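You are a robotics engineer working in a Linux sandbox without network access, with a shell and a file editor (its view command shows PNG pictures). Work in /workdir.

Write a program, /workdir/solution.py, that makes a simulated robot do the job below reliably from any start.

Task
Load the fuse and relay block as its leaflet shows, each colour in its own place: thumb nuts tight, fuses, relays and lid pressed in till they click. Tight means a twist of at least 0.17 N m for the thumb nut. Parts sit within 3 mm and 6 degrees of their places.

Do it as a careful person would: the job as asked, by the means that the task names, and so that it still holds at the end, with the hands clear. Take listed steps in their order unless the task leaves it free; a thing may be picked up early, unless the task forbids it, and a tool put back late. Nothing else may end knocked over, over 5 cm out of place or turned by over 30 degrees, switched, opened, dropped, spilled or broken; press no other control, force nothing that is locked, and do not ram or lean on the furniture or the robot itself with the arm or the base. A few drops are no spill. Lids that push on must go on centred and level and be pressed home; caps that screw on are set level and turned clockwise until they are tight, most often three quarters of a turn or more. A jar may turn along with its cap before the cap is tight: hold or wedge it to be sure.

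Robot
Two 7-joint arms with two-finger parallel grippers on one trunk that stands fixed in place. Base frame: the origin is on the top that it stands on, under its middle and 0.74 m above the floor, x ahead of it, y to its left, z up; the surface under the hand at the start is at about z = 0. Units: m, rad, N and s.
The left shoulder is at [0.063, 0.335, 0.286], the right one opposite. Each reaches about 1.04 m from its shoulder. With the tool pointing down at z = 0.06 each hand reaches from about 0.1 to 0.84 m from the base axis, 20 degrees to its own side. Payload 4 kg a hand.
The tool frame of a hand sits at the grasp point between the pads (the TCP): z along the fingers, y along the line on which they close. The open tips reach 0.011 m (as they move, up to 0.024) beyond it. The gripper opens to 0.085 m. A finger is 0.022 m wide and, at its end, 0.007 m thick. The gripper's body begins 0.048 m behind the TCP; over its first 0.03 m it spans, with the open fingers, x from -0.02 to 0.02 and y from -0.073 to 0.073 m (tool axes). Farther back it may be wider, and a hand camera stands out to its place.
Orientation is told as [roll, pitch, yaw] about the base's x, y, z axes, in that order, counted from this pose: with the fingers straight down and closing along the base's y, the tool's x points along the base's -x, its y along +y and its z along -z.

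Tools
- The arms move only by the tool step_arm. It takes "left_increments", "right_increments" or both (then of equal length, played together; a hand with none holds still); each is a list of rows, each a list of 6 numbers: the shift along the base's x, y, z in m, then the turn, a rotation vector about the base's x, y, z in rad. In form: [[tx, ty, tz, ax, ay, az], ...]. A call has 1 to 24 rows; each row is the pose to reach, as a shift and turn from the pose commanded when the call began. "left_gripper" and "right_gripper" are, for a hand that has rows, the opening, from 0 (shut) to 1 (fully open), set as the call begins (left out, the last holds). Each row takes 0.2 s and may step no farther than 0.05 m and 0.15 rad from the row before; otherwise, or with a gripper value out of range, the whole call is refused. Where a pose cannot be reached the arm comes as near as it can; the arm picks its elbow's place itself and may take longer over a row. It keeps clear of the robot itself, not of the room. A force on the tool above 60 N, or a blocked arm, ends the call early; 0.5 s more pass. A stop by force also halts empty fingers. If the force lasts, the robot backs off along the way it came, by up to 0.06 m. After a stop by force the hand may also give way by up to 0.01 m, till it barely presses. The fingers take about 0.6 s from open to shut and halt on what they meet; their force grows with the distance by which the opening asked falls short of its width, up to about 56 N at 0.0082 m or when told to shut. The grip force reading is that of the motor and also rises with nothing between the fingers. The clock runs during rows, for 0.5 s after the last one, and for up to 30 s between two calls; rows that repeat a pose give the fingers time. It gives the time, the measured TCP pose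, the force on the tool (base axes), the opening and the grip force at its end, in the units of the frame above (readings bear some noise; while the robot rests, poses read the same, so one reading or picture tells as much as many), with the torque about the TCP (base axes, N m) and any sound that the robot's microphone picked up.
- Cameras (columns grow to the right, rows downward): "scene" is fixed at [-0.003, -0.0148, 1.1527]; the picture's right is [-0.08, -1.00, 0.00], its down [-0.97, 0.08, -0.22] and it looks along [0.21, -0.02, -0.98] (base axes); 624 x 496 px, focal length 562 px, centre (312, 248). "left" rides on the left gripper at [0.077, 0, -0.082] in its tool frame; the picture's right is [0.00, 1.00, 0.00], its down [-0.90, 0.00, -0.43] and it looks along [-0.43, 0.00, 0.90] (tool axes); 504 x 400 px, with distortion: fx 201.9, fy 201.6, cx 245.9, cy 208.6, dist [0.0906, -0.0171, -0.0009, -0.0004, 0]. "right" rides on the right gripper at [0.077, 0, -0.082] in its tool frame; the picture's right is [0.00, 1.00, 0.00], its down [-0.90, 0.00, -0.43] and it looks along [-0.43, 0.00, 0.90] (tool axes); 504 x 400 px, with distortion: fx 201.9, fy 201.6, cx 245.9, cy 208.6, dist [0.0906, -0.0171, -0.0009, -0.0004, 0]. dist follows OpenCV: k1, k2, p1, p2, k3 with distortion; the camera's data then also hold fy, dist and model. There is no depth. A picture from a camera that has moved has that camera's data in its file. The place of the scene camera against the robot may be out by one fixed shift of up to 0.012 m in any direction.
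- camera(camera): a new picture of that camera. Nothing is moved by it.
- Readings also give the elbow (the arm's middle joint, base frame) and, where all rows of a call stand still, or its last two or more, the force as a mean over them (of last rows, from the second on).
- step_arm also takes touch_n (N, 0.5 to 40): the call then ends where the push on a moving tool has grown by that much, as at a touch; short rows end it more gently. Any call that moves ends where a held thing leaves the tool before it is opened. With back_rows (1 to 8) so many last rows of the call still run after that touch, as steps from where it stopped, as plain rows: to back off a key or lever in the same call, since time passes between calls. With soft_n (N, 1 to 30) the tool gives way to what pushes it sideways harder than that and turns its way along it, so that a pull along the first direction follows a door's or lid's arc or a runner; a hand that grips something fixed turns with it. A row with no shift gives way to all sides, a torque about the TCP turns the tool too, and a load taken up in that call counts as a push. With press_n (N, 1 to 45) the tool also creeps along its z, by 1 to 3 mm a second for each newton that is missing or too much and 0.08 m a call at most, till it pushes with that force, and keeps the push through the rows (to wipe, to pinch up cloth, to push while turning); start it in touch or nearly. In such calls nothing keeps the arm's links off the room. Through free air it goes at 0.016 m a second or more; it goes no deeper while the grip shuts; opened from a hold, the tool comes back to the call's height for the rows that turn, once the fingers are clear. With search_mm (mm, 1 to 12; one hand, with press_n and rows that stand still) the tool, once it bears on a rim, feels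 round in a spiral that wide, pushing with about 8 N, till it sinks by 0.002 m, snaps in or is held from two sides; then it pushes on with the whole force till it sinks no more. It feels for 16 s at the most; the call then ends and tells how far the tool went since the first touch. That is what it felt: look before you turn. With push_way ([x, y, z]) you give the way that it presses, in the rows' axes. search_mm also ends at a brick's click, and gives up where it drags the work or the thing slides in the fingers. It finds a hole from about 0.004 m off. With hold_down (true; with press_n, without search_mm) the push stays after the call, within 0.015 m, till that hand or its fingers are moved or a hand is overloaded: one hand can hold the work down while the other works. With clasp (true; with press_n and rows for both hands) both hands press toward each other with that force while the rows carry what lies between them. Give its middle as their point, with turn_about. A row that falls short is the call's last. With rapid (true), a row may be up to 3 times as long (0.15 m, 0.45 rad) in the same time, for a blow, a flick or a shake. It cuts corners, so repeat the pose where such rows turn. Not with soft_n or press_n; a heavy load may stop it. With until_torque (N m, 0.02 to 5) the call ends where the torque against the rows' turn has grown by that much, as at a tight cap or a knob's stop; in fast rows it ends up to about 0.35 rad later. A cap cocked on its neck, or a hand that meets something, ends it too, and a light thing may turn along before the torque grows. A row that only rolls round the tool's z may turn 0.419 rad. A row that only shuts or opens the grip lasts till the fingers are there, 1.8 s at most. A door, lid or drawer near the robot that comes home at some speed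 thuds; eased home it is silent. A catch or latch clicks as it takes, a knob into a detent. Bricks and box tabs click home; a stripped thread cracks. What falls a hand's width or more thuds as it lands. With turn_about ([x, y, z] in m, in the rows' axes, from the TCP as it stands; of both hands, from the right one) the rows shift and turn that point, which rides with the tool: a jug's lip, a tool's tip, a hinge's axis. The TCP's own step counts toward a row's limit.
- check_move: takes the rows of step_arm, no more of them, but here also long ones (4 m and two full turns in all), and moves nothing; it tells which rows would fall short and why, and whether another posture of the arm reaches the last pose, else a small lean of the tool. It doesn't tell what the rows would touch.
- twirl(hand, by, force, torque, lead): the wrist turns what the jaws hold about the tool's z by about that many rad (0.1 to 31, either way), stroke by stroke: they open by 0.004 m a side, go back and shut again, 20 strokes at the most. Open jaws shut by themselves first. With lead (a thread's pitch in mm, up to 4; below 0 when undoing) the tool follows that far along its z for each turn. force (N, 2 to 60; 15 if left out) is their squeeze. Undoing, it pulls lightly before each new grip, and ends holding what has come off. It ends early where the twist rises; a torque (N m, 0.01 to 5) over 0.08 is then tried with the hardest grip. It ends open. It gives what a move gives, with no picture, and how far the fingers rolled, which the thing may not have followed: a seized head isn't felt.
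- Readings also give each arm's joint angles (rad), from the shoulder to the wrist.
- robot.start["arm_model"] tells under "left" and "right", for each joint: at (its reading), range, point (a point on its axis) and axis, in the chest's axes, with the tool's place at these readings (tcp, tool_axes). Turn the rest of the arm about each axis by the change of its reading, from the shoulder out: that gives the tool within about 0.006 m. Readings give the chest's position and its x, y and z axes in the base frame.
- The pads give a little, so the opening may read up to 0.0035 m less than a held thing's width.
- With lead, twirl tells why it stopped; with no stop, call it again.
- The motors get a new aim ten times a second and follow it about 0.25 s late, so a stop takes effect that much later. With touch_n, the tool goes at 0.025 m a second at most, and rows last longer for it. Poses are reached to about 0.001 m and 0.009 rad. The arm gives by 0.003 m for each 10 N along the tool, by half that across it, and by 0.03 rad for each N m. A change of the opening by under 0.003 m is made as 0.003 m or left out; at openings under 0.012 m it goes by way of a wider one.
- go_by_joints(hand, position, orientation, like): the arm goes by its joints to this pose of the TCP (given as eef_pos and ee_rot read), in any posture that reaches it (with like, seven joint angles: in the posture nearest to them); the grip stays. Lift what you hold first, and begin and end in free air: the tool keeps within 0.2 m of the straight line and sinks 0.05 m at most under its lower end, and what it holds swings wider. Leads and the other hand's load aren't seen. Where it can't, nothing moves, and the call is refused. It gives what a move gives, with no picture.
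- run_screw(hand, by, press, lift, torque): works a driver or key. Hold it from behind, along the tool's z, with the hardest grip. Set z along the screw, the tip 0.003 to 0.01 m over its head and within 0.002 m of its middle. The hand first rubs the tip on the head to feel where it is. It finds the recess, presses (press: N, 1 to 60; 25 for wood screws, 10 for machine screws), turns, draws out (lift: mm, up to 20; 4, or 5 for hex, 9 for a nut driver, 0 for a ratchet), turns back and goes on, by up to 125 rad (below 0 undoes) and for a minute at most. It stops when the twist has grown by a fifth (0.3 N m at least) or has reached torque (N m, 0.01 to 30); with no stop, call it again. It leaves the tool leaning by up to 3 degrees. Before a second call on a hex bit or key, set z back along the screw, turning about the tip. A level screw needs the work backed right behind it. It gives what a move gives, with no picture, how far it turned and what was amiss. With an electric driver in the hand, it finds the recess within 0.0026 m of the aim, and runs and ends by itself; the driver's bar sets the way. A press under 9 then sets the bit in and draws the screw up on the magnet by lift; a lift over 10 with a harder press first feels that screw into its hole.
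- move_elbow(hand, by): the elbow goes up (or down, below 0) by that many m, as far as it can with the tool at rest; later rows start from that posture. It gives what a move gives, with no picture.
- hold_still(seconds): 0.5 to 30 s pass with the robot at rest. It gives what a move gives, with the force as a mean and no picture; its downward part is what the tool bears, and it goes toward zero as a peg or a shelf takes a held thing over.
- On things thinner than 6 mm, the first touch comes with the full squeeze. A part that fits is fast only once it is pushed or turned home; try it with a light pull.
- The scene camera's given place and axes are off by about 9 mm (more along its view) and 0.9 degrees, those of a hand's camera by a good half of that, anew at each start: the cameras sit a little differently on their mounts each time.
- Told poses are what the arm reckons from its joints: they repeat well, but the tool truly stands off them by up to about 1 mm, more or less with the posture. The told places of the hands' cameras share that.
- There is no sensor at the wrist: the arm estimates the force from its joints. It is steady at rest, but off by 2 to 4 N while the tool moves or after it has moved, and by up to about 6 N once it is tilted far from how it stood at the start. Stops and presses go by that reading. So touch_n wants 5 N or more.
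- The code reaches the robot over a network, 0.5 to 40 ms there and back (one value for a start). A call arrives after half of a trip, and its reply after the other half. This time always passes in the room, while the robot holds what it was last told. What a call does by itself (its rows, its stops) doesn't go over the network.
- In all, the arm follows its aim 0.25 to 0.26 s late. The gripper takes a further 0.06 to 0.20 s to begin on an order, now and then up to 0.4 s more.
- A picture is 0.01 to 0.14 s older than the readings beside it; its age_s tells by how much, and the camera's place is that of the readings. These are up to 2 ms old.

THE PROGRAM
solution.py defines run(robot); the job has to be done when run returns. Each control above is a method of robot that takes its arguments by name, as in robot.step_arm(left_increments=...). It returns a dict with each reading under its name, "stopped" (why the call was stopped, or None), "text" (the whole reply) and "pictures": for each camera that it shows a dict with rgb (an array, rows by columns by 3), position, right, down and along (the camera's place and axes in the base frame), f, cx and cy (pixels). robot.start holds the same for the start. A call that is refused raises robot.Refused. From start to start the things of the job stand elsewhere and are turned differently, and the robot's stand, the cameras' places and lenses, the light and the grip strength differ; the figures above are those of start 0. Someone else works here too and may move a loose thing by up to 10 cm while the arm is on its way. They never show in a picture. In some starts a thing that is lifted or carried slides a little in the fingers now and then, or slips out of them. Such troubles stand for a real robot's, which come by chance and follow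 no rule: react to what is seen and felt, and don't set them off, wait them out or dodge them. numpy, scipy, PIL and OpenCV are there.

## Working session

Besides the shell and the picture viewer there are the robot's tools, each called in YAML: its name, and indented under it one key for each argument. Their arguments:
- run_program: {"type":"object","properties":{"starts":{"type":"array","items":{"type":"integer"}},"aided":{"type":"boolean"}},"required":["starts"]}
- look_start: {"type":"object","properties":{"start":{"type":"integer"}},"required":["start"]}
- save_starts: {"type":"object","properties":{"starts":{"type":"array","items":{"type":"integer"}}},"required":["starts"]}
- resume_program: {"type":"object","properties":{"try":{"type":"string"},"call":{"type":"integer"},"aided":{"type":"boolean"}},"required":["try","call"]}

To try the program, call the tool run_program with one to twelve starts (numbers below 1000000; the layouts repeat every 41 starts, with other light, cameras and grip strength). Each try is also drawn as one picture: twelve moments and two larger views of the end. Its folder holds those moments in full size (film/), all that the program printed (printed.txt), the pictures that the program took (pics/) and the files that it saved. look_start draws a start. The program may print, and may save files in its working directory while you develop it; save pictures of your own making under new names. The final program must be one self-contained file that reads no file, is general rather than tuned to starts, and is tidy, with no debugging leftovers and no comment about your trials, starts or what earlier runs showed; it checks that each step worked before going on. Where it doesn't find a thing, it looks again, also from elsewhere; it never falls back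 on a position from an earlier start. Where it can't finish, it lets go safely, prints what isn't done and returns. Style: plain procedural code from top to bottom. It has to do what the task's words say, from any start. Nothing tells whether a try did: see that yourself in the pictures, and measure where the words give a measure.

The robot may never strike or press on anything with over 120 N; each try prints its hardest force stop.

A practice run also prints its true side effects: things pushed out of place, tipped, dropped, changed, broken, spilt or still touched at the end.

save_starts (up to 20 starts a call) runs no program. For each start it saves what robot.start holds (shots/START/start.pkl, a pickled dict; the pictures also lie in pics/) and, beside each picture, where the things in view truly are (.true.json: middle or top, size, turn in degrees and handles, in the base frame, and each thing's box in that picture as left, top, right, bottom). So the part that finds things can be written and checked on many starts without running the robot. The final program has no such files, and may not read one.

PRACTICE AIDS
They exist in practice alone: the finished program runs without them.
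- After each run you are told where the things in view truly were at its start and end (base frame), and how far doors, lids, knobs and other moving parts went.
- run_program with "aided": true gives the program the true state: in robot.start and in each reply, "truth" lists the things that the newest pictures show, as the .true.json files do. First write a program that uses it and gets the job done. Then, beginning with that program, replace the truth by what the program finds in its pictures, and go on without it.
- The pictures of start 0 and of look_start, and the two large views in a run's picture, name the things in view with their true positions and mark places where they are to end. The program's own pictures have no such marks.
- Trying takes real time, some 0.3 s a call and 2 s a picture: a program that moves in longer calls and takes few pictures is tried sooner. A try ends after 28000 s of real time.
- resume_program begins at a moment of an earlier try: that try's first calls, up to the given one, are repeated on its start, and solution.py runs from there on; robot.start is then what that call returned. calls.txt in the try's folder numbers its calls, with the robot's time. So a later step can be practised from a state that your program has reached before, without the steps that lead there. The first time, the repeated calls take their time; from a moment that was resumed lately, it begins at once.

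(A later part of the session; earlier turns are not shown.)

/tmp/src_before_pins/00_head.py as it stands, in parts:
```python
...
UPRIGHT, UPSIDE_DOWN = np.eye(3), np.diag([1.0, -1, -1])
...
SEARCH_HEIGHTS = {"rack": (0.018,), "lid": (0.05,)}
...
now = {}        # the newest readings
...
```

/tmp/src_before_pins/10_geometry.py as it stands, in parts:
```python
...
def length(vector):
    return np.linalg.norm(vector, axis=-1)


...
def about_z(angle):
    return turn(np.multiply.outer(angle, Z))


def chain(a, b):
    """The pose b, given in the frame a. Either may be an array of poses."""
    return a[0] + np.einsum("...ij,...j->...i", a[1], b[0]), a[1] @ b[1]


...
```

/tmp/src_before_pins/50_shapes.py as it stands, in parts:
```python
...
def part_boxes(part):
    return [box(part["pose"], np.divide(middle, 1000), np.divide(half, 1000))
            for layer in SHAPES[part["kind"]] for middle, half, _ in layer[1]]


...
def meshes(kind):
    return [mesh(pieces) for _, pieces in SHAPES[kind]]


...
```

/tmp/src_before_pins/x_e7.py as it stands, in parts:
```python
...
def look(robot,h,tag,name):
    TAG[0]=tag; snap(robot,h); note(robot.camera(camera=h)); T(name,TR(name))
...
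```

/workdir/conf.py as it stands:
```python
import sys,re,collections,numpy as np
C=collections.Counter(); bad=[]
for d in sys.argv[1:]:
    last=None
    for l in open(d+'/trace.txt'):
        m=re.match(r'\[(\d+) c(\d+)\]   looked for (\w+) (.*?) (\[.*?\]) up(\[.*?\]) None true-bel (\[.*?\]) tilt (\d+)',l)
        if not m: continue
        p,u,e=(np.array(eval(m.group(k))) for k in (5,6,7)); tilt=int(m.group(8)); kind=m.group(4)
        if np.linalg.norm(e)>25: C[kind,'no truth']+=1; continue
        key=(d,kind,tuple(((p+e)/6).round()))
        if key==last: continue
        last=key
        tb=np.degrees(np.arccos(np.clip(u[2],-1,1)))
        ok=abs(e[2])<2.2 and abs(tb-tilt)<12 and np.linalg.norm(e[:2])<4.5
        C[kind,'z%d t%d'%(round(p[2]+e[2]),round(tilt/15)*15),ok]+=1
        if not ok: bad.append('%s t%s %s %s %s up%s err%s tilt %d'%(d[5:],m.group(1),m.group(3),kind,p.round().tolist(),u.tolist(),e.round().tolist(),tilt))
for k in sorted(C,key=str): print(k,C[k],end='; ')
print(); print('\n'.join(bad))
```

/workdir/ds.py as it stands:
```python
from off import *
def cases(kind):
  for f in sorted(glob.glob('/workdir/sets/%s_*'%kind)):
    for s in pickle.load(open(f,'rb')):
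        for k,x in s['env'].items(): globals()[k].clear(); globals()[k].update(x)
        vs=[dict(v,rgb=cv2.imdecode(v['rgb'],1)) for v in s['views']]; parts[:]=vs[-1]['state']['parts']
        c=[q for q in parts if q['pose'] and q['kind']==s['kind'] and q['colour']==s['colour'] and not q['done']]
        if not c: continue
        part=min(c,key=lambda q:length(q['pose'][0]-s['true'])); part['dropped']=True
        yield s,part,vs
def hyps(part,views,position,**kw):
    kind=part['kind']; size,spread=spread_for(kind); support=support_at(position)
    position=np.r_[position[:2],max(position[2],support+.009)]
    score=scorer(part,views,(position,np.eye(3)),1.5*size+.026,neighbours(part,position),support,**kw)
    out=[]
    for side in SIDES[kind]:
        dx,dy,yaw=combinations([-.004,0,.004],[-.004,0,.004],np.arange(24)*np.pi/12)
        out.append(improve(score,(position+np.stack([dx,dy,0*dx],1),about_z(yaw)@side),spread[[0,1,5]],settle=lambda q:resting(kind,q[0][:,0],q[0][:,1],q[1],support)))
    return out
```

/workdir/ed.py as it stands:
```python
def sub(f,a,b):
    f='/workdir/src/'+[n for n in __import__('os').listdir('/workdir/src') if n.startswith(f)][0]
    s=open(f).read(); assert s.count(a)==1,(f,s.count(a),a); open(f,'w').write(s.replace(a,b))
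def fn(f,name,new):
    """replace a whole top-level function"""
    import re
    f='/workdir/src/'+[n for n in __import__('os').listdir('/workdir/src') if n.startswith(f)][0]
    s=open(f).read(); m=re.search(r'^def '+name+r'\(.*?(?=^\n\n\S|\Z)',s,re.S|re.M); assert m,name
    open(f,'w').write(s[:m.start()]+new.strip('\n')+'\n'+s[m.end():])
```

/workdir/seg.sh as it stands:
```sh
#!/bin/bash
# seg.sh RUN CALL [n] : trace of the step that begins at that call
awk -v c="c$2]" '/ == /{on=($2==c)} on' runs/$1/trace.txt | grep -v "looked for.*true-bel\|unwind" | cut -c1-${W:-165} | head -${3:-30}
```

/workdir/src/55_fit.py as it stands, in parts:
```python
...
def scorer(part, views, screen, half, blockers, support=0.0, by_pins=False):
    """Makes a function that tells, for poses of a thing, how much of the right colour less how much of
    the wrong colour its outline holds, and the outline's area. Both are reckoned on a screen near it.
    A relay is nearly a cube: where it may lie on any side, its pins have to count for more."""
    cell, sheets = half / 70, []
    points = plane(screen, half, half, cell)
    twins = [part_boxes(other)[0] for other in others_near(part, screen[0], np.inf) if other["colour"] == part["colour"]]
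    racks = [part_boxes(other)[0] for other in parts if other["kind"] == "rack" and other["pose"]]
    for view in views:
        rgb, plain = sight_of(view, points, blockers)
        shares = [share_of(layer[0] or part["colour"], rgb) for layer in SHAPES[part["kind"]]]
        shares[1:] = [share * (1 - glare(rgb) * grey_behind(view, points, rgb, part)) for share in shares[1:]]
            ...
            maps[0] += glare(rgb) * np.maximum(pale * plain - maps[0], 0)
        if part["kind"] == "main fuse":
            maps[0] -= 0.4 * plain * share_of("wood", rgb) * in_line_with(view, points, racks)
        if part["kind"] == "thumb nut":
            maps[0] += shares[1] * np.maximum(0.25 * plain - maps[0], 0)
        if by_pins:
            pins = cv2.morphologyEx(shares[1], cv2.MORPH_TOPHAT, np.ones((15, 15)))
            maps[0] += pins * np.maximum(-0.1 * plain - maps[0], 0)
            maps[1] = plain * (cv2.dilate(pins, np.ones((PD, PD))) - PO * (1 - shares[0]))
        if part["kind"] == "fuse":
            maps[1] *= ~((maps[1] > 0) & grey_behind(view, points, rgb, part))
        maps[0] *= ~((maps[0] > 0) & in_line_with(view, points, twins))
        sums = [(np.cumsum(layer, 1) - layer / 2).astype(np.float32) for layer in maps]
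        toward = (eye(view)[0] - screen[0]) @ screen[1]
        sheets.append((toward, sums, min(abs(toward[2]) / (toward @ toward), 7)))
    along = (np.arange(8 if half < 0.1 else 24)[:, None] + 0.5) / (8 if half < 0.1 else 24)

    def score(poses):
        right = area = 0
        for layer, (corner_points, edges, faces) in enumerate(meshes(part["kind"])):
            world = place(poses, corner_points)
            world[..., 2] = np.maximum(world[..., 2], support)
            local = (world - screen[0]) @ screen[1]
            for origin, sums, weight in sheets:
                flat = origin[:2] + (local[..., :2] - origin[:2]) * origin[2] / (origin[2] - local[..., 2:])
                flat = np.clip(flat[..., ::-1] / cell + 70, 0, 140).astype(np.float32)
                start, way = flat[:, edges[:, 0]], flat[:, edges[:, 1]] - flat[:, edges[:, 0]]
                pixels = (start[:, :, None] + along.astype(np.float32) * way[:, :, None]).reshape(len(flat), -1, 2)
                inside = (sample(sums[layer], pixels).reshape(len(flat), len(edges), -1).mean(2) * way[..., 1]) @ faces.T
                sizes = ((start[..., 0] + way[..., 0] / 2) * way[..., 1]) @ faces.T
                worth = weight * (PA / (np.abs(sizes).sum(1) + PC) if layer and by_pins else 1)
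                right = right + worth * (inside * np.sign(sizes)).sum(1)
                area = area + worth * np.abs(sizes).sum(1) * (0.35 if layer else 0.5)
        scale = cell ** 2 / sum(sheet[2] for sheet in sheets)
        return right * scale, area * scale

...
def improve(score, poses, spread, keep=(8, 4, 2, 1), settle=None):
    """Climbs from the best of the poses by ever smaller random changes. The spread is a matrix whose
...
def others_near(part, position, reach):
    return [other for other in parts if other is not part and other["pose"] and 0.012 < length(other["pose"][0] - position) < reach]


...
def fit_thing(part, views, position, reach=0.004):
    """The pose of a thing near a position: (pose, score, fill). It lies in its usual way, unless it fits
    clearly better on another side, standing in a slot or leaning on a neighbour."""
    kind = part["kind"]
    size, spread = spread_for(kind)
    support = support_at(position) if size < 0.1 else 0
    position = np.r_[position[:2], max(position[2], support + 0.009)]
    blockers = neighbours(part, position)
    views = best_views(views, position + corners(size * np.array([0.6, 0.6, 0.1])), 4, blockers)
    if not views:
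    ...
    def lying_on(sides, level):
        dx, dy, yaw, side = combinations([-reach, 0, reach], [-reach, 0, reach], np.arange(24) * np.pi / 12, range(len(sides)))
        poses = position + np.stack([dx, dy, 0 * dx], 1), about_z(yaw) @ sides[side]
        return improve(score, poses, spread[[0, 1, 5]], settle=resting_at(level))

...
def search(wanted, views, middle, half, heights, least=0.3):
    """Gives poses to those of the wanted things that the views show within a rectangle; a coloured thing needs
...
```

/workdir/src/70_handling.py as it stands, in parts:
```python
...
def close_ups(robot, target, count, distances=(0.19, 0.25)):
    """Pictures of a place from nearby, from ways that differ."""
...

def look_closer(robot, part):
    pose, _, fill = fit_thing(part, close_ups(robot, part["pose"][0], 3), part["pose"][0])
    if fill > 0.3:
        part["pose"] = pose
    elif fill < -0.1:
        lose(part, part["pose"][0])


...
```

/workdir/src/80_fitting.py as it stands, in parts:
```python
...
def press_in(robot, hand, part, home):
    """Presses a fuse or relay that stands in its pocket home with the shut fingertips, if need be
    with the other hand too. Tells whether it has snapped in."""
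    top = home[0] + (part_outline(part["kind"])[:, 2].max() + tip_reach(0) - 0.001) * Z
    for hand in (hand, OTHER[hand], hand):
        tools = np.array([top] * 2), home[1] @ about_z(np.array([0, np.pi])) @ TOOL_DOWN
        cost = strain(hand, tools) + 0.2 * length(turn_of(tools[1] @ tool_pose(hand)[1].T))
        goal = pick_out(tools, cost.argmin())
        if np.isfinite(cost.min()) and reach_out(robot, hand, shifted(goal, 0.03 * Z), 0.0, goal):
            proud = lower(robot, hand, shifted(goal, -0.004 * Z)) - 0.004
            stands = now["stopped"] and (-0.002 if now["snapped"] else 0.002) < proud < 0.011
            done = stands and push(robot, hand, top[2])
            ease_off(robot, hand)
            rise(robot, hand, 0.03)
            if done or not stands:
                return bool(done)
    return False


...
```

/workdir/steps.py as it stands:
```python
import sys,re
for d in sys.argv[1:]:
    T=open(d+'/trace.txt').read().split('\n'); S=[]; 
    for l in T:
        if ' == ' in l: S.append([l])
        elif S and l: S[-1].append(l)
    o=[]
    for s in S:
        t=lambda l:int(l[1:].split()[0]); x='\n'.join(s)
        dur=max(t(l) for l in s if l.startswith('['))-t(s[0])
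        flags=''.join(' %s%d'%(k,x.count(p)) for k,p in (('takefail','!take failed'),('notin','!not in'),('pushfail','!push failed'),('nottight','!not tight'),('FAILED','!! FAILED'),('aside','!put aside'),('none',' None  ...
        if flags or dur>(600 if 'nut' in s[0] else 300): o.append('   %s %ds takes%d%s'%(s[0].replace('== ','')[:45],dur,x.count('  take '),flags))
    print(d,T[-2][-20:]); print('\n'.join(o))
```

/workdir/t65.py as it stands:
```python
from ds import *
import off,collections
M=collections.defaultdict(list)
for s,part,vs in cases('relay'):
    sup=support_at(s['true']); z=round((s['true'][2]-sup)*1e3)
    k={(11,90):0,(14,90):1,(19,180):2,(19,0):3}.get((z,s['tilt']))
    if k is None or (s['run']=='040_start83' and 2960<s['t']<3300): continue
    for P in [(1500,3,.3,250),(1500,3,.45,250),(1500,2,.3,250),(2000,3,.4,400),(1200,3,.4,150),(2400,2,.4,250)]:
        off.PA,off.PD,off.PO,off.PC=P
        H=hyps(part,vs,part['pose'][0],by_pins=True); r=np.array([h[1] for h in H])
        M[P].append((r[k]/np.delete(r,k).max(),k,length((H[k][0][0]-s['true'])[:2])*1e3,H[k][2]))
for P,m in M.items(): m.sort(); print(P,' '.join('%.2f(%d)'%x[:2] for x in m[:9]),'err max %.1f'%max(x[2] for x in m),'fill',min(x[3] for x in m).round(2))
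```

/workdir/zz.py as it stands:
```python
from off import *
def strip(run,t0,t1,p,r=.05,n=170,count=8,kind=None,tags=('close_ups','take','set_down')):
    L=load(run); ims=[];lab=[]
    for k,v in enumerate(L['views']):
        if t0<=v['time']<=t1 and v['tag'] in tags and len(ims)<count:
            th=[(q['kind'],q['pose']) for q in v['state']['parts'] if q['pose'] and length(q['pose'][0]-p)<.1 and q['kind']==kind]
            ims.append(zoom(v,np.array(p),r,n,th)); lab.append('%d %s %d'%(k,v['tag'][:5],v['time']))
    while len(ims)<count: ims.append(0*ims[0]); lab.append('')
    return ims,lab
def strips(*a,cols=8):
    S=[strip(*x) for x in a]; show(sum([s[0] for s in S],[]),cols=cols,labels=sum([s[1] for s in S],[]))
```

View /workdir/v/a.png

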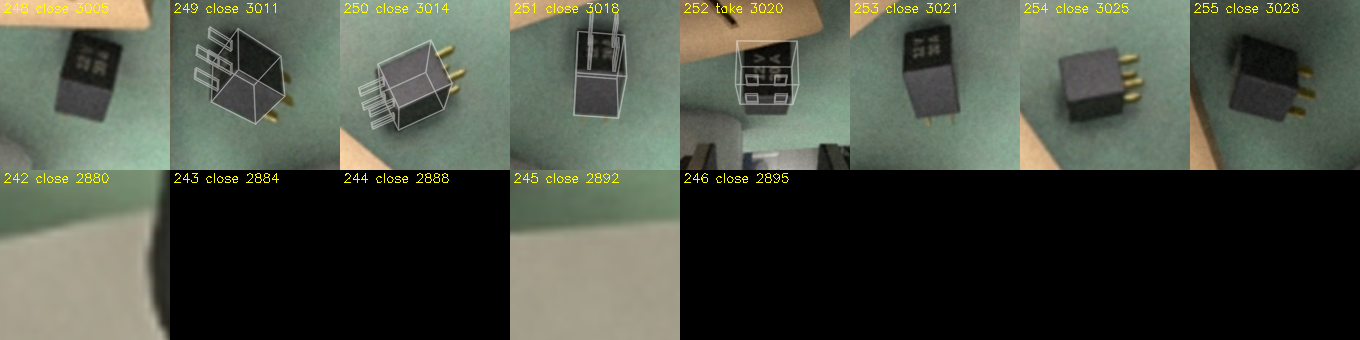

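```bash
cd /workdir && sed -i 's/cv2.dilate(pins, np.ones((PD, PD)))/(cv2.dilate(pins, np.ones((3, 3))) * PD + pins * (1 - PD))/' src/55_fit.py && sed -i 's/for P in .*/for P in [(1500,0,.2,250),(2000,0,.2,250),(1600,.5,.3,250),(1600,.5,.2,250)]:/' t65.py && python3 t65.py
```

```text
(1500, 0, 0.2, 250) 0.91(1) 1.10(0) 1.11(2) 1.12(1) 1.15(0) 1.17(1) 1.17(0) 1.18(1) 1.18(0) err max 12.5 fill 0.39
(2000, 0, 0.2, 250) 1.12(0) 1.15(1) 1.16(2) 1.17(1) 1.18(0) 1.18(1) 1.19(0) 1.20(0) 1.20(3) err max 2.4 fill 0.4
(1600, 0.5, 0.3, 250) 1.10(0) 1.11(1) 1.14(0) 1.14(1) 1.15(1) 1.16(3) 1.17(1) 1.17(0) 1.17(1) err max 2.6 fill 0.4
(1600, 0.5, 0.2, 250) 1.10(0) 1.11(1) 1.14(0) 1.15(1) 1.16(1) 1.16(1) 1.17(1) 1.17(1) 1.18(0) err max 2.5 fill 0.45
```

```bash
cd /workdir && ./seg.sh 040_start91 818 50; ./seg.sh 040_start83 123 30;  ./seg.sh 040_start97 1610 30
```

```text
[1691 c818] == red fuse [-51.0, 101.0]
[1691 c818]   take left stage [166.3, 83.5, 4.5] up[1.0, 0.0, 0.0] v1.5 w29 gap8 tilt0
[1694 c821]     refit [-1.1, 0.9, 0.0] 0.5deg fill 0.72 true-bel [0.8, -1.4, 0.5] tilt 90 yaw 129.0
[1707 c830]   !TESTDROP red fuse [357.2, 275.9, 142.0]
[1707 c830]   !lost red fuse [395.8, 315.1, 141.9] True
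[1708 c831]     set down True [533.6, 441.4, 4.5] None
[1735 c850]   closer [360.4, 263.0, 50.8] up[0.97, -0.06, 0.25] true-bel [-10.4, 6.0, 4.2] tilt 112 yaw -32.0
[1735 c850]   take left stage [360.4, 263.0, 50.8] up[0.97, -0.06, 0.25] v1.0 w29 gap8 tilt3
[1739 c853]     refit [-0.4, -0.2, 0.0] 3.1deg fill 0.70 true-bel [-10.0, 6.2, 4.2] tilt 112 yaw -32.0
[1755 c863]   !lost red fuse [533.6, 441.4, 4.5] False
[1755 c863]     set down True [533.6, 441.4, 4.5] None
[1802 c886]   closer [534.7, 454.3, 4.5] up[1.0, 0.0, 0.0] true-bel [-0.7, -0.3, 0.5] tilt 90 yaw 91.0
[1802 c886]   take left stage [534.7, 454.3, 4.5] up[1.0, 0.0, 0.0] v2.2 w29 gap8 tilt0
[1811 c890]     refit [-1.1, 1.0, 0.0] 1.3deg fill 0.84 true-bel [0.4, -1.3, 0.5] tilt 90 yaw 91.0
[1831 c902]     refit [0.1, 0.9, 0.0] 0.1deg fill 0.89 true-bel [-0.7, 0.7, 0.5] tilt 90 yaw -90.0
[1831 c902]     set down True [533.6, 441.4, 4.5] [0.1, 0.9, 0.0]
[1831 c902]   take left direct [533.7, 442.3, 4.5] up[1.0, 0.0, 0.0] v0.2 w29 gap8 tilt60
[1838 c906]     refit [0.1, 0.1, 0.0] 0.7deg fill 0.94 true-bel [-0.8, 0.6, 0.5] tilt 90 yaw -90.0
[1852 c913]     held: seen [0, 0, 0] 0mrad true-bel [-0.1, 0.0, -0.6] tilt 1 yaw -90.0
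[1858 c916]     in [0.3, 0.0, -2.4]
[1878 c925]       step p [274.0, 261.5, 84.1] F [2.5, 0.0, 0.8] w 0.0 | stopped in row 12 (right hand): TOUCH
[1878 c926]   !lost red fuse [273.6, 261.1, 42.0] True
[1920 c948]   closer [274.1, 261.5, 54.0] up[0.0, 0.0, -1.0] true-bel [-0.1, -0.5, -11.0] tilt 1 yaw -90.0
[1920 c948]   take right stage [274.1, 261.5, 54.0] up[0.0, 0.0, -1.0] v2.6 w9 gap8 tilt0
[1928 c951]     refit [-0.6, -0.4, 0.0] 3.3deg fill 0.83 true-bel [0.5, -0.1, -11.0] tilt 1 yaw -90.0
[1941 c959]       step p [176.8, 40.1, 48.1] F [1.6, -1.3, 1.9] w 8.9 | stopped in row 12 (right hand): TOUCH
[1943 c961]   !lost red fuse [176.0, 39.2, 17.0] False
[1943 c961]     set down True [176.0, 39.2, 17.0] None
[1970 c980]   closer [166.6, 59.7, 4.5] up[1.0, 0.0, 0.0] true-bel [-0.6, -0.7, 0.5] tilt 90 yaw -61.0
[1970 c980]   take left stage [166.6, 59.7, 4.5] up[1.0, 0.0, 0.0] v1.6 w29 gap8 tilt0
[1983 c986]     refit [-1.0, 0.4, 0.0] 1.2deg fill 0.78 true-bel [0.4, -1.2, 0.5] tilt 90 yaw -61.0
[2002 c997]     refit [0.4, 0.2, 0.0] 1.5deg fill 0.87 true-bel [-1.0, -0.5, 0.5] tilt 90 yaw -90.0
[2002 c997]     set down True [533.6, 441.4, 4.5] [0.4, 0.2, 0.0]
[2002 c997]   take left direct [534.0, 441.5, 4.5] up[1.0, 0.0, 0.0] v0.2 w29 gap8 tilt60
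[2004 c1000]     refit [0.2, -0.6, 0.0] 2.3deg fill 0.93 true-bel [-1.1, 0.0, 0.5] tilt 90 yaw -90.0
[2016 c1007]     held: seen [0, 0, 0] 0mrad true-bel [-0.5, 0.2, 0.2] tilt 1 yaw -90.0
[2023 c1010]     in [0.3, 0.4, -1.0]
[2042 c1019]       step p [273.4, 261.0, 86.4] F [-0.6, 1.8, 2.0] w 0.0 | stopped in row 12 (right hand): TOUCH
[2044 c1020]     push from 4.2 to 0.4 F [-0.9, -1.3, 15.4] drift [1.2, -0.8] 0.059
[224 c123] == orange main fuse [52.4, 51.5]
[224 c123]   take left stage [152.5, 381.1, 7.0] up[0.0, 0.0, 1.0] v3.7 w19 gap8 tilt30
[236 c129]     refit [-4.2, 0.7, 0.0] 1.1deg fill 0.86 true-bel [0.7, 1.2, 0.0] tilt 0 yaw 170.0
[247 c138]   !TESTDROP orange main fuse [321.0, 324.3, 148.9]
[247 c138]   !lost orange main fuse [394.2, 300.2, 147.5] True
[248 c139]     set down True [532.5, 241.5, 7.0] None
[278 c159]   closer [336.1, 320.2, 59.0] up[0.0, 0.0, 1.0] true-bel [-0.1, -0.2, -2.0] tilt 0 yaw 172.0
[278 c159]   take left stage [336.1, 320.2, 59.0] up[0.0, 0.0, 1.0] v4.8 w19 gap8 tilt0
[280 c162]     refit [0.1, -1.6, 0.0] 0.3deg fill 0.79 true-bel [-0.2, 1.4, -2.0] tilt 0 yaw 172.0
[295 c172]   !lost orange main fuse [532.5, 241.5, 7.0] False
[295 c172]     set down True [532.5, 241.5, 7.0] None
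[327 c193]   closer [532.7, 241.8, 7.0] up[0.0, 0.0, 1.0] true-bel [-0.7, 0.2, 0.0] tilt 0 yaw -150.0
[327 c193]   take left direct [532.7, 241.8, 7.0] up[0.0, 0.0, 1.0] v2.6 w19 gap8 tilt0
[329 c196]     refit [1.6, 0.3, 0.0] 0.7deg fill 0.86 true-bel [-2.3, -0.0, 0.0] tilt 0 yaw -150.0
[341 c203]     held: seen [0, 0, 0] 0mrad true-bel [0.8, 0.9, -4.4] tilt 2 yaw 91.0
[345 c205]       step p [377.0, 13.1, 94.8] F [-0.1, 1.5, 0.3] w 18.9 | stopped in row 5 (left hand): TOUCH
[349 c206]       step p [377.1, 9.8, 84.3] F [0.5, 0.1, -0.3] w 18.9 | the left tool went since the first touch: [0.0001, -0.0031, -0.0106] stopped in row 2 (left ha
[349 c206]   !not in [0.9, -2.7, 4.8]
[350 c207]   !put aside
[361 c211]       step p [533.2, 241.1, 32.7] F [0.4, 1.5, 0.1] w 18.9 | stopped in row 14 (left hand): TOUCH
[363 c214]     refit [2.5, -0.8, 0.0] 0.8deg fill 0.86 true-bel [0.0, -0.7, 0.0] tilt 0 yaw -59.0
[363 c214]     set down True [532.5, 241.5, 7.0] [2.5, -0.8, 0.0]
[363 c214]   take left direct [535.0, 240.7, 7.0] up[0.0, 0.0, 1.0] v2.6 w19 gap8 tilt0
[364 c217]     refit [0.3, -0.3, 0.0] 0.0deg fill 0.86 true-bel [-0.3, -0.4, 0.0] tilt 0 yaw -59.0
[374 c224]     held: seen [0, 0, 0] 0mrad true-bel [0.4, -0.4, 0.1] tilt 1 yaw -89.0
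[379 c226]     in [0.5, -0.1, 0.7]
[3071 c1610] == teal relay [-49.0, -39.7]
[3071 c1610]   take right stage [462.9, 175.7, 11.0] up[1.0, 0.0, 0.0] v5.0 w28 gap8 tilt0
[3076 c1613]     refit [-2.3, -0.9, 0.0] 0.7deg fill 0.81 true-bel [1.4, 1.2, 0.0] tilt 90 yaw 80.0
[3089 c1622]   !TESTDROP teal relay [429.7, -109.9, 106.3]
[3089 c1622]   !lost teal relay [420.0, -154.1, 106.6] True
[3090 c1623]     set down True [374.3, -280.6, 11.0] None
[3122 c1644]   closer [429.0, -122.9, 29.0] up[1.0, 0.0, 0.0] true-bel [1.0, 0.9, -2.0] tilt 90 yaw 80.0
[3122 c1644]   take right direct [429.0, -122.9, 29.0] up[1.0, 0.0, 0.0] v2.0 w28 gap8 tilt45
[3131 c1648]     refit [3.1, 0.1, 0.0] 5.4deg fill 0.49 true-bel [-2.1, 0.8, -2.0] tilt 90 yaw 80.0
[3145 c1656]     held: seen [0, 0, 0] 0mrad true-bel [-2.6, -0.1, -5.2] tilt 3 yaw -90.0
[3150 c1658]       step p [295.3, 119.7, 83.4] F [0.5, -0.7, 2.6] w 27.9 | stopped in row 11 (right hand): TOUCH
[3167 c1659]       step p [296.4, 119.2, 80.8] F [2.5, 0.2, 6.1] w 27.9 | the right tool went since the first touch: [0.0011, -0.0005, -0.0027]
[3169 c1660]       step p [296.2, 119.3, 80.9] F [1.5, 1.8, 0.3] w 27.9 | stopped in row 7 (right hand): TOUCH
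[3169 c1660]   !not in [1.2, -0.2, 5.8]
[3170 c1661]   !put aside
[3186 c1668]     refit [-2.2, 9.4, 0.0] 2.8deg fill 0.78 true-bel [0.3, -2.6, 0.0] tilt 90 yaw 17.0
[3186 c1668]   !lost teal relay [454.9, 119.2, 11.0] False
[3186 c1668]     set down True [454.9, 119.2, 11.0] None
[3204 c1678]   take right direct [453.1, 125.1, 11.0] up[1.0, 0.0, 0.0] v2.1 w28 gap8 tilt45
[3209 c1681]     refit [0.4, -0.4, 0.0] 1.4deg fill 0.91 true-bel [-0.5, 1.2, 0.0] tilt 90 yaw 17.0
[3222 c1688]     held: seen [0, 0, 0] 0mrad true-bel [0.1, 0.5, -1.1] tilt 0 yaw -89.0
[3228 c1690]       step p [295.5, 119.8, 79.1] F [0.5, 1.0, 2.1] w 27.9 | stopped in row 13 (right hand): TOUCH
[3229 c1691]     in [0.7, 0.4, 2.1]
[3238 c1697]       step p [276.5, 119.1, 94.8] F [-0.8, -3.1, 0.5] w 0.0 | stopped in row 11 (right hand): TOUCH
[3248 c1701]     push from 6.6 to 0.5 F [0.1, -2.1, 39.6] drift [0.5, 0.4] 0.018
```

```bash
cd /workdir && python3 - <<'E'
from ed import *
sub('55','''(cv2.dilate(pins, np.ones((3, 3))) * PD + pins * (1 - PD))''','pins')
sub('55','''PO * (1''','0.2 * (1')
sub('55','''PA / (np.abs(sizes).sum(1) + PC)''','2100 / (np.abs(sizes).sum(1) + 250)')
sub('55','''A relay is nearly a cube: where it may lie on any side, its pins have to count for more."""''','''A relay is nearly a cube: where it may lie on any side, it is told by its pins, however thin they look."""''')
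sub('80','''(-0.002 if now["snapped"] else 0.002) < proud''','-0.002 < proud')
sub('70','''def look_closer(robot, part):
    pose, _, fill = fit_thing(part, close_ups(robot, part["pose"][0], 3), part["pose"][0])
    if fill > 0.3:
        part["pose"] = pose
''','''def find_again(part, views):
    """Finds a small thing that may have been shoved a little; if the views don't show it, it is left where it was."""
    known, part["pose"] = part["pose"], None
    search([part], views, known[0], (0.06, 0.06), (0.009, 0.02))
    if not part["pose"] or length(part["pose"][0] - known[0]) < 0.004:
        part["pose"] = known


def look_closer(robot, part):
    """Takes a close look at a thing and, if it has fallen, at what it may have hit."""
    views = close_ups(robot, part["pose"][0], 3)
    for other in others_near(part, part["pose"][0], 0.08 * part["dropped"]):
        if not other["done"] and other["kind"] not in SEARCH_HEIGHTS:
            find_again(other, views)
    pose, _, fill = fit_thing(part, views, part["pose"][0])
    if fill > 0.3:
        part["pose"] = pose
''')
E
cat > t66.py <<'E'
from ds import *
import collections
C=collections.Counter(); t0=time.time()
for kind in ('relay','fuse','thumb-nut','main-fuse'):
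 for s,part,vs in cases(kind):
    if s['run']=='040_start88' and s['colour']=='teal' and s['true'][0]>.6: continue
    for other in others_near(part,part['pose'][0],.08):
        if not other['done'] and other['kind'] not in SEARCH_HEIGHTS:
            k=other['pose']; find_again(other,vs); C['nb']+=1
            if other['pose'] is not k: print('   moved',s['run'],s['t'],other['colour'],other['kind'],(k[0]*1e3).round(),((other['pose'][0]-k[0])*1e3).round())
    pose,r,f=fit_thing(part,vs,part['pose'][0]); e=(s['true']-pose[0])*1e3; tb=np.degrees(np.arccos(np.clip(pose[1][2,2],-1,1)))
    ok=abs(e[2])<2.4 and abs(tb-s['tilt'])<15 and length(e[:2])<4.5; C[kind,bool(ok)]+=1
    if not ok or f<.35: print(s['run'],s['t'],s['colour'],kind,(s['true']*1e3).round(),s['tilt'],'err',e.round(),round(tb),round(f,2))
print(C,time.time()-t0)
E
python3 t66.py
```

```text
039_start79 2183 teal relay [226. 166.  54.] 98 err [-1. -2. -5.] 90 0.6
039_start79 2228 teal relay [226. 167.  53.] 98 err [ 0. -1. -6.] 90 0.7
039_start79 3229 teal relay [226. 164.  56.] 106 err [ 1. -3. -3.] 90 0.64
040_start82 3018 black relay [ 147. -443.   14.] 90 err [-6.  3. -5.] 180 0.52
   moved 040_start91 2805 black relay [ 239. -308.   11.] [-5.  0. -0.]
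   moved 040_start97 2894 black relay [ 595. -137.   11.] [21. 34. -0.]
039_start74 1214 red fuse [274. 161.  43.] 1 err [  0.  -0. -11.] 180 0.69
   moved 039_start77 1084 yellow fuse [ 355. -376.    4.] [-14. -13.   0.]
040_start82 1537 yellow fuse [ 335. -139.   49.] 90 err [11. -4.  0.] 90 0.71
040_start82 2006 yellow fuse [ 293. -232.    7.] 99 err [-1. -1.  2.] 90 0.74
040_start83 2348 yellow fuse [467. 236.  55.] 90 err [10.  8. -2.] 90 0.77
040_start88 1306 blue fuse [285. -22.  49.] 90 err [-9.  8.  0.] 90 0.73
040_start88 1540 red fuse [ 421. -173.    8.] 103 err [ 0. -1.  3.] 90 0.78
040_start91 1355 blue fuse [495. 583.   5.] 90 err [ 3. 10.  1.] 90 0.56
040_start91 1735 red fuse [350. 269.  55.] 112 err [-10.   6.   3.] 75 0.73
040_start91 1920 red fuse [274. 261.  43.] 1 err [ -0.  -1. -11.] 180 0.67
040_start91 2473 blue fuse [431. 344.  15.] 90 err [11. -4.  1.] 90 0.6
040_start88 468 red thumb-nut [447. 249.  11.] 71 err [ 2.  1. -4.] 108 0.68
040_start91 786 red thumb-nut [282. 375.  12.] 90 err [-0.  1. -3.] 108 0.68
Counter({('fuse', True): 98, ('relay', True): 60, 'nb': 45, ('thumb-nut', True): 18, ('fuse', False): 10, ('main-fuse', True): 8, ('relay', False): 4, ('thumb-nut', False): 2}) 105.19823694229126
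```

```bash
cd /workdir && python3 - <<'E'
from ed import *
sub('55','''        poses = position + np.stack([dx, dy, 0 * dx], 1), about_z(yaw) @ sides[side]
        return improve(score, poses, spread''','''        bodies = position + np.stack([dx, dy, 0 * dx], 1), about_z(yaw) @ sides[side]
        return improve(score, chain(bodies, (-meshes(kind)[0][0].mean(0), UPRIGHT)), spread''')
sub('55','''"""The pose of a thing near a position: (pose, score, fill).''','''"""The pose of a thing whose body is near a position: (pose, score, fill).''')
sub('70','''fit_thing(part, views, part["pose"][0])''','''fit_thing(part, views, part_boxes(part)[0][0])''')
E
sed -i "s/pose,r,f=fit_thing(part,vs,part\['pose'\]\[0\])/pose,r,f=fit_thing(part,vs,part_boxes(part)[0][0])/; s/others_near(part,part\['pose'\]\[0\],.08)/[]/" t66.py; grep -n "fit_thing" src/[0-8]*.py | cut -c1-150; (python3 t66.py > /tmp/o66 &) ; cat t49.py; python3 t49.py runs/038_* 2>&1 | tail -22 | cut -c1-250; cat /tmp/o66
```

```text
src/55_fit.py:174:def fit_thing(part, views, position, reach=0.004):
src/55_fit.py:257:                found.append((*fit_thing(stand_in, views, spot), kind, colour))
src/70_handling.py:50:    pose, _, fill = fit_thing(part, views, part_boxes(part)[0][0])
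# first search: print every candidate with score and fill
exec(open('off.py').read())
for run in sys.argv[1:]:
    L=load(run); c,S=L['snaps'][0]; t0=S['now']['time']
    V=[v for v in L['views'] if v['time']<t0 and v['tag'] in('cal','survey')]
    old=S['parts']; parts[:]=[p for p in old if p['kind'] in('rack','lid')]
    new=[dict(p,pose=None) for p in old if p['kind'] not in('rack','lid')]; parts.extend(new)
    f=fit_thing; R=[]
    def fit_thing(p,views,pos,*a):
        r=f(p,views,pos,*a); R.append((p['colour'],p['kind'],pos,r)); return r
    search(new,V,block['left'][0]+.025*X,(.39,.59),(.009,.02),FAINT); fit_thing=f
    print(run,'missing',[p['colour']+p['kind'] for p in new if not p['pose']])
    used=[r for r in R if any(p['pose'] is r[3][0] for p in new if p['pose'])]
    print('  used low',[(c,k,round(r[2],2)) for c,k,_,r in used if r[2]<.5])
    print('  unused  ',[(c,k,(pos[:2]*1e3).round().tolist(),round(r[2],2)) for c,k,pos,r in R if not any(r is u[3] for u in used) and r[2]>-.05 and all(not p['pose'] or length(p['pose'][0]-r[0][0])>.02 for p in new)])
  unused   []
runs/038_start63 missing []
  used low []
  unused   [('black', 'relay', [-10.0, -46.0], np.float64(0.16))]
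runs/038_start70 missing []
  used low [('green', 'fuse', np.float64(0.33))]
  unused   [('black', 'relay', [59.0, -1.0], np.float64(0.09)), ('black', 'relay', [2.0, 44.0], np.float64(0.12))]
runs/038_start75 missing []
  used low [('green', 'fuse', np.float64(0.46)), ('red', 'fuse', np.float64(0.49)), ('orange', 'main fuse', np.float64(0.28)), ('red', 'thumb nut', np.float64(0.44)), ('red', 'thumb nut', np.float64(0.45))]
  unused   [('black', 'relay', [-4.0, -45.0], np.float64(0.09))]
runs/038_start76 missing []
  used low []
  unused   [('black', 'relay', [-1.0, 45.0], np.float64(0.14)), ('black', 'relay', [-7.0, -45.0], np.float64(0.06))]
runs/038_start77 missing []
  used low []
  unused   [('black', 'relay', [-1.0, 45.0], np.float64(0.12))]
runs/038_start78 missing []
  used low [('orange', 'main fuse', np.float64(0.41)), ('purple', 'relay', np.float64(0.46))]
  unused   []
runs/038_start79 missing []
  used low [('yellow', 'fuse', np.float64(0.5)), ('purple', 'relay', np.float64(0.47)), ('red', 'thumb nut', np.float64(0.47))]
  unused   []
039_start79 2183 teal relay [226. 166.  54.] 98 err [-1. -2. -4.] 90 0.6
039_start79 2228 teal relay [226. 167.  53.] 98 err [ 0. -1. -5.] 90 0.7
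039_start79 3229 teal relay [226. 164.  56.] 106 err [ 1. -3. -3.] 90 0.63
040_start88 2756 purple relay [ 453. -185.   20.] 127 err [-2. -0.  9.] 90 0.62
040_start97 3016 teal relay [ 471. -230.   27.] 90 err [1. 0. 7.] 116 0.87
039_start74 1088 red fuse [339. -37.  49.] 90 err [-8. -9.  0.] 90 0.69
039_start74 1214 red fuse [274. 161.  43.] 1 err [  0.  -0. -11.] 180 0.69
040_start82 1537 yellow fuse [ 335. -139.   49.] 90 err [12. -4.  0.] 90 0.71
040_start82 2006 yellow fuse [ 293. -232.    7.] 99 err [-0. -1.  2.] 90 0.73
040_start83 2348 yellow fuse [467. 236.  55.] 90 err [11.  8. -2.] 90 0.77
040_start88 1306 blue fuse [285. -22.  49.] 90 err [-9.  9.  0.] 90 0.73
040_start88 1540 red fuse [ 421. -173.    8.] 103 err [ 0. -1.  4.] 90 0.78
040_start91 1920 red fuse [274. 261.  43.] 1 err [ -1.  -0. -11.] 180 0.66
040_start97 1467 red fuse [362.  64.  49.] 90 err [ 4. 12.  0.] 90 0.69
040_start88 468 red thumb-nut [447. 249.  11.] 71 err [ 3.  1. -4.] 108 0.68
040_start91 786 red thumb-nut [282. 375.  12.] 90 err [-1.  1. -3.] 108 0.67
Counter({('fuse', True): 99, ('relay', True): 59, ('thumb-nut', True): 18, ('fuse', False): 9, ('main-fuse', True): 8, ('relay', False): 5, ('thumb-nut', False): 2}) 73.61671900749207
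```

```bash
cd /workdir && ./build.sh src/90_run.py src/x_log.py src/x_run.py
```

```text
(no output)
```

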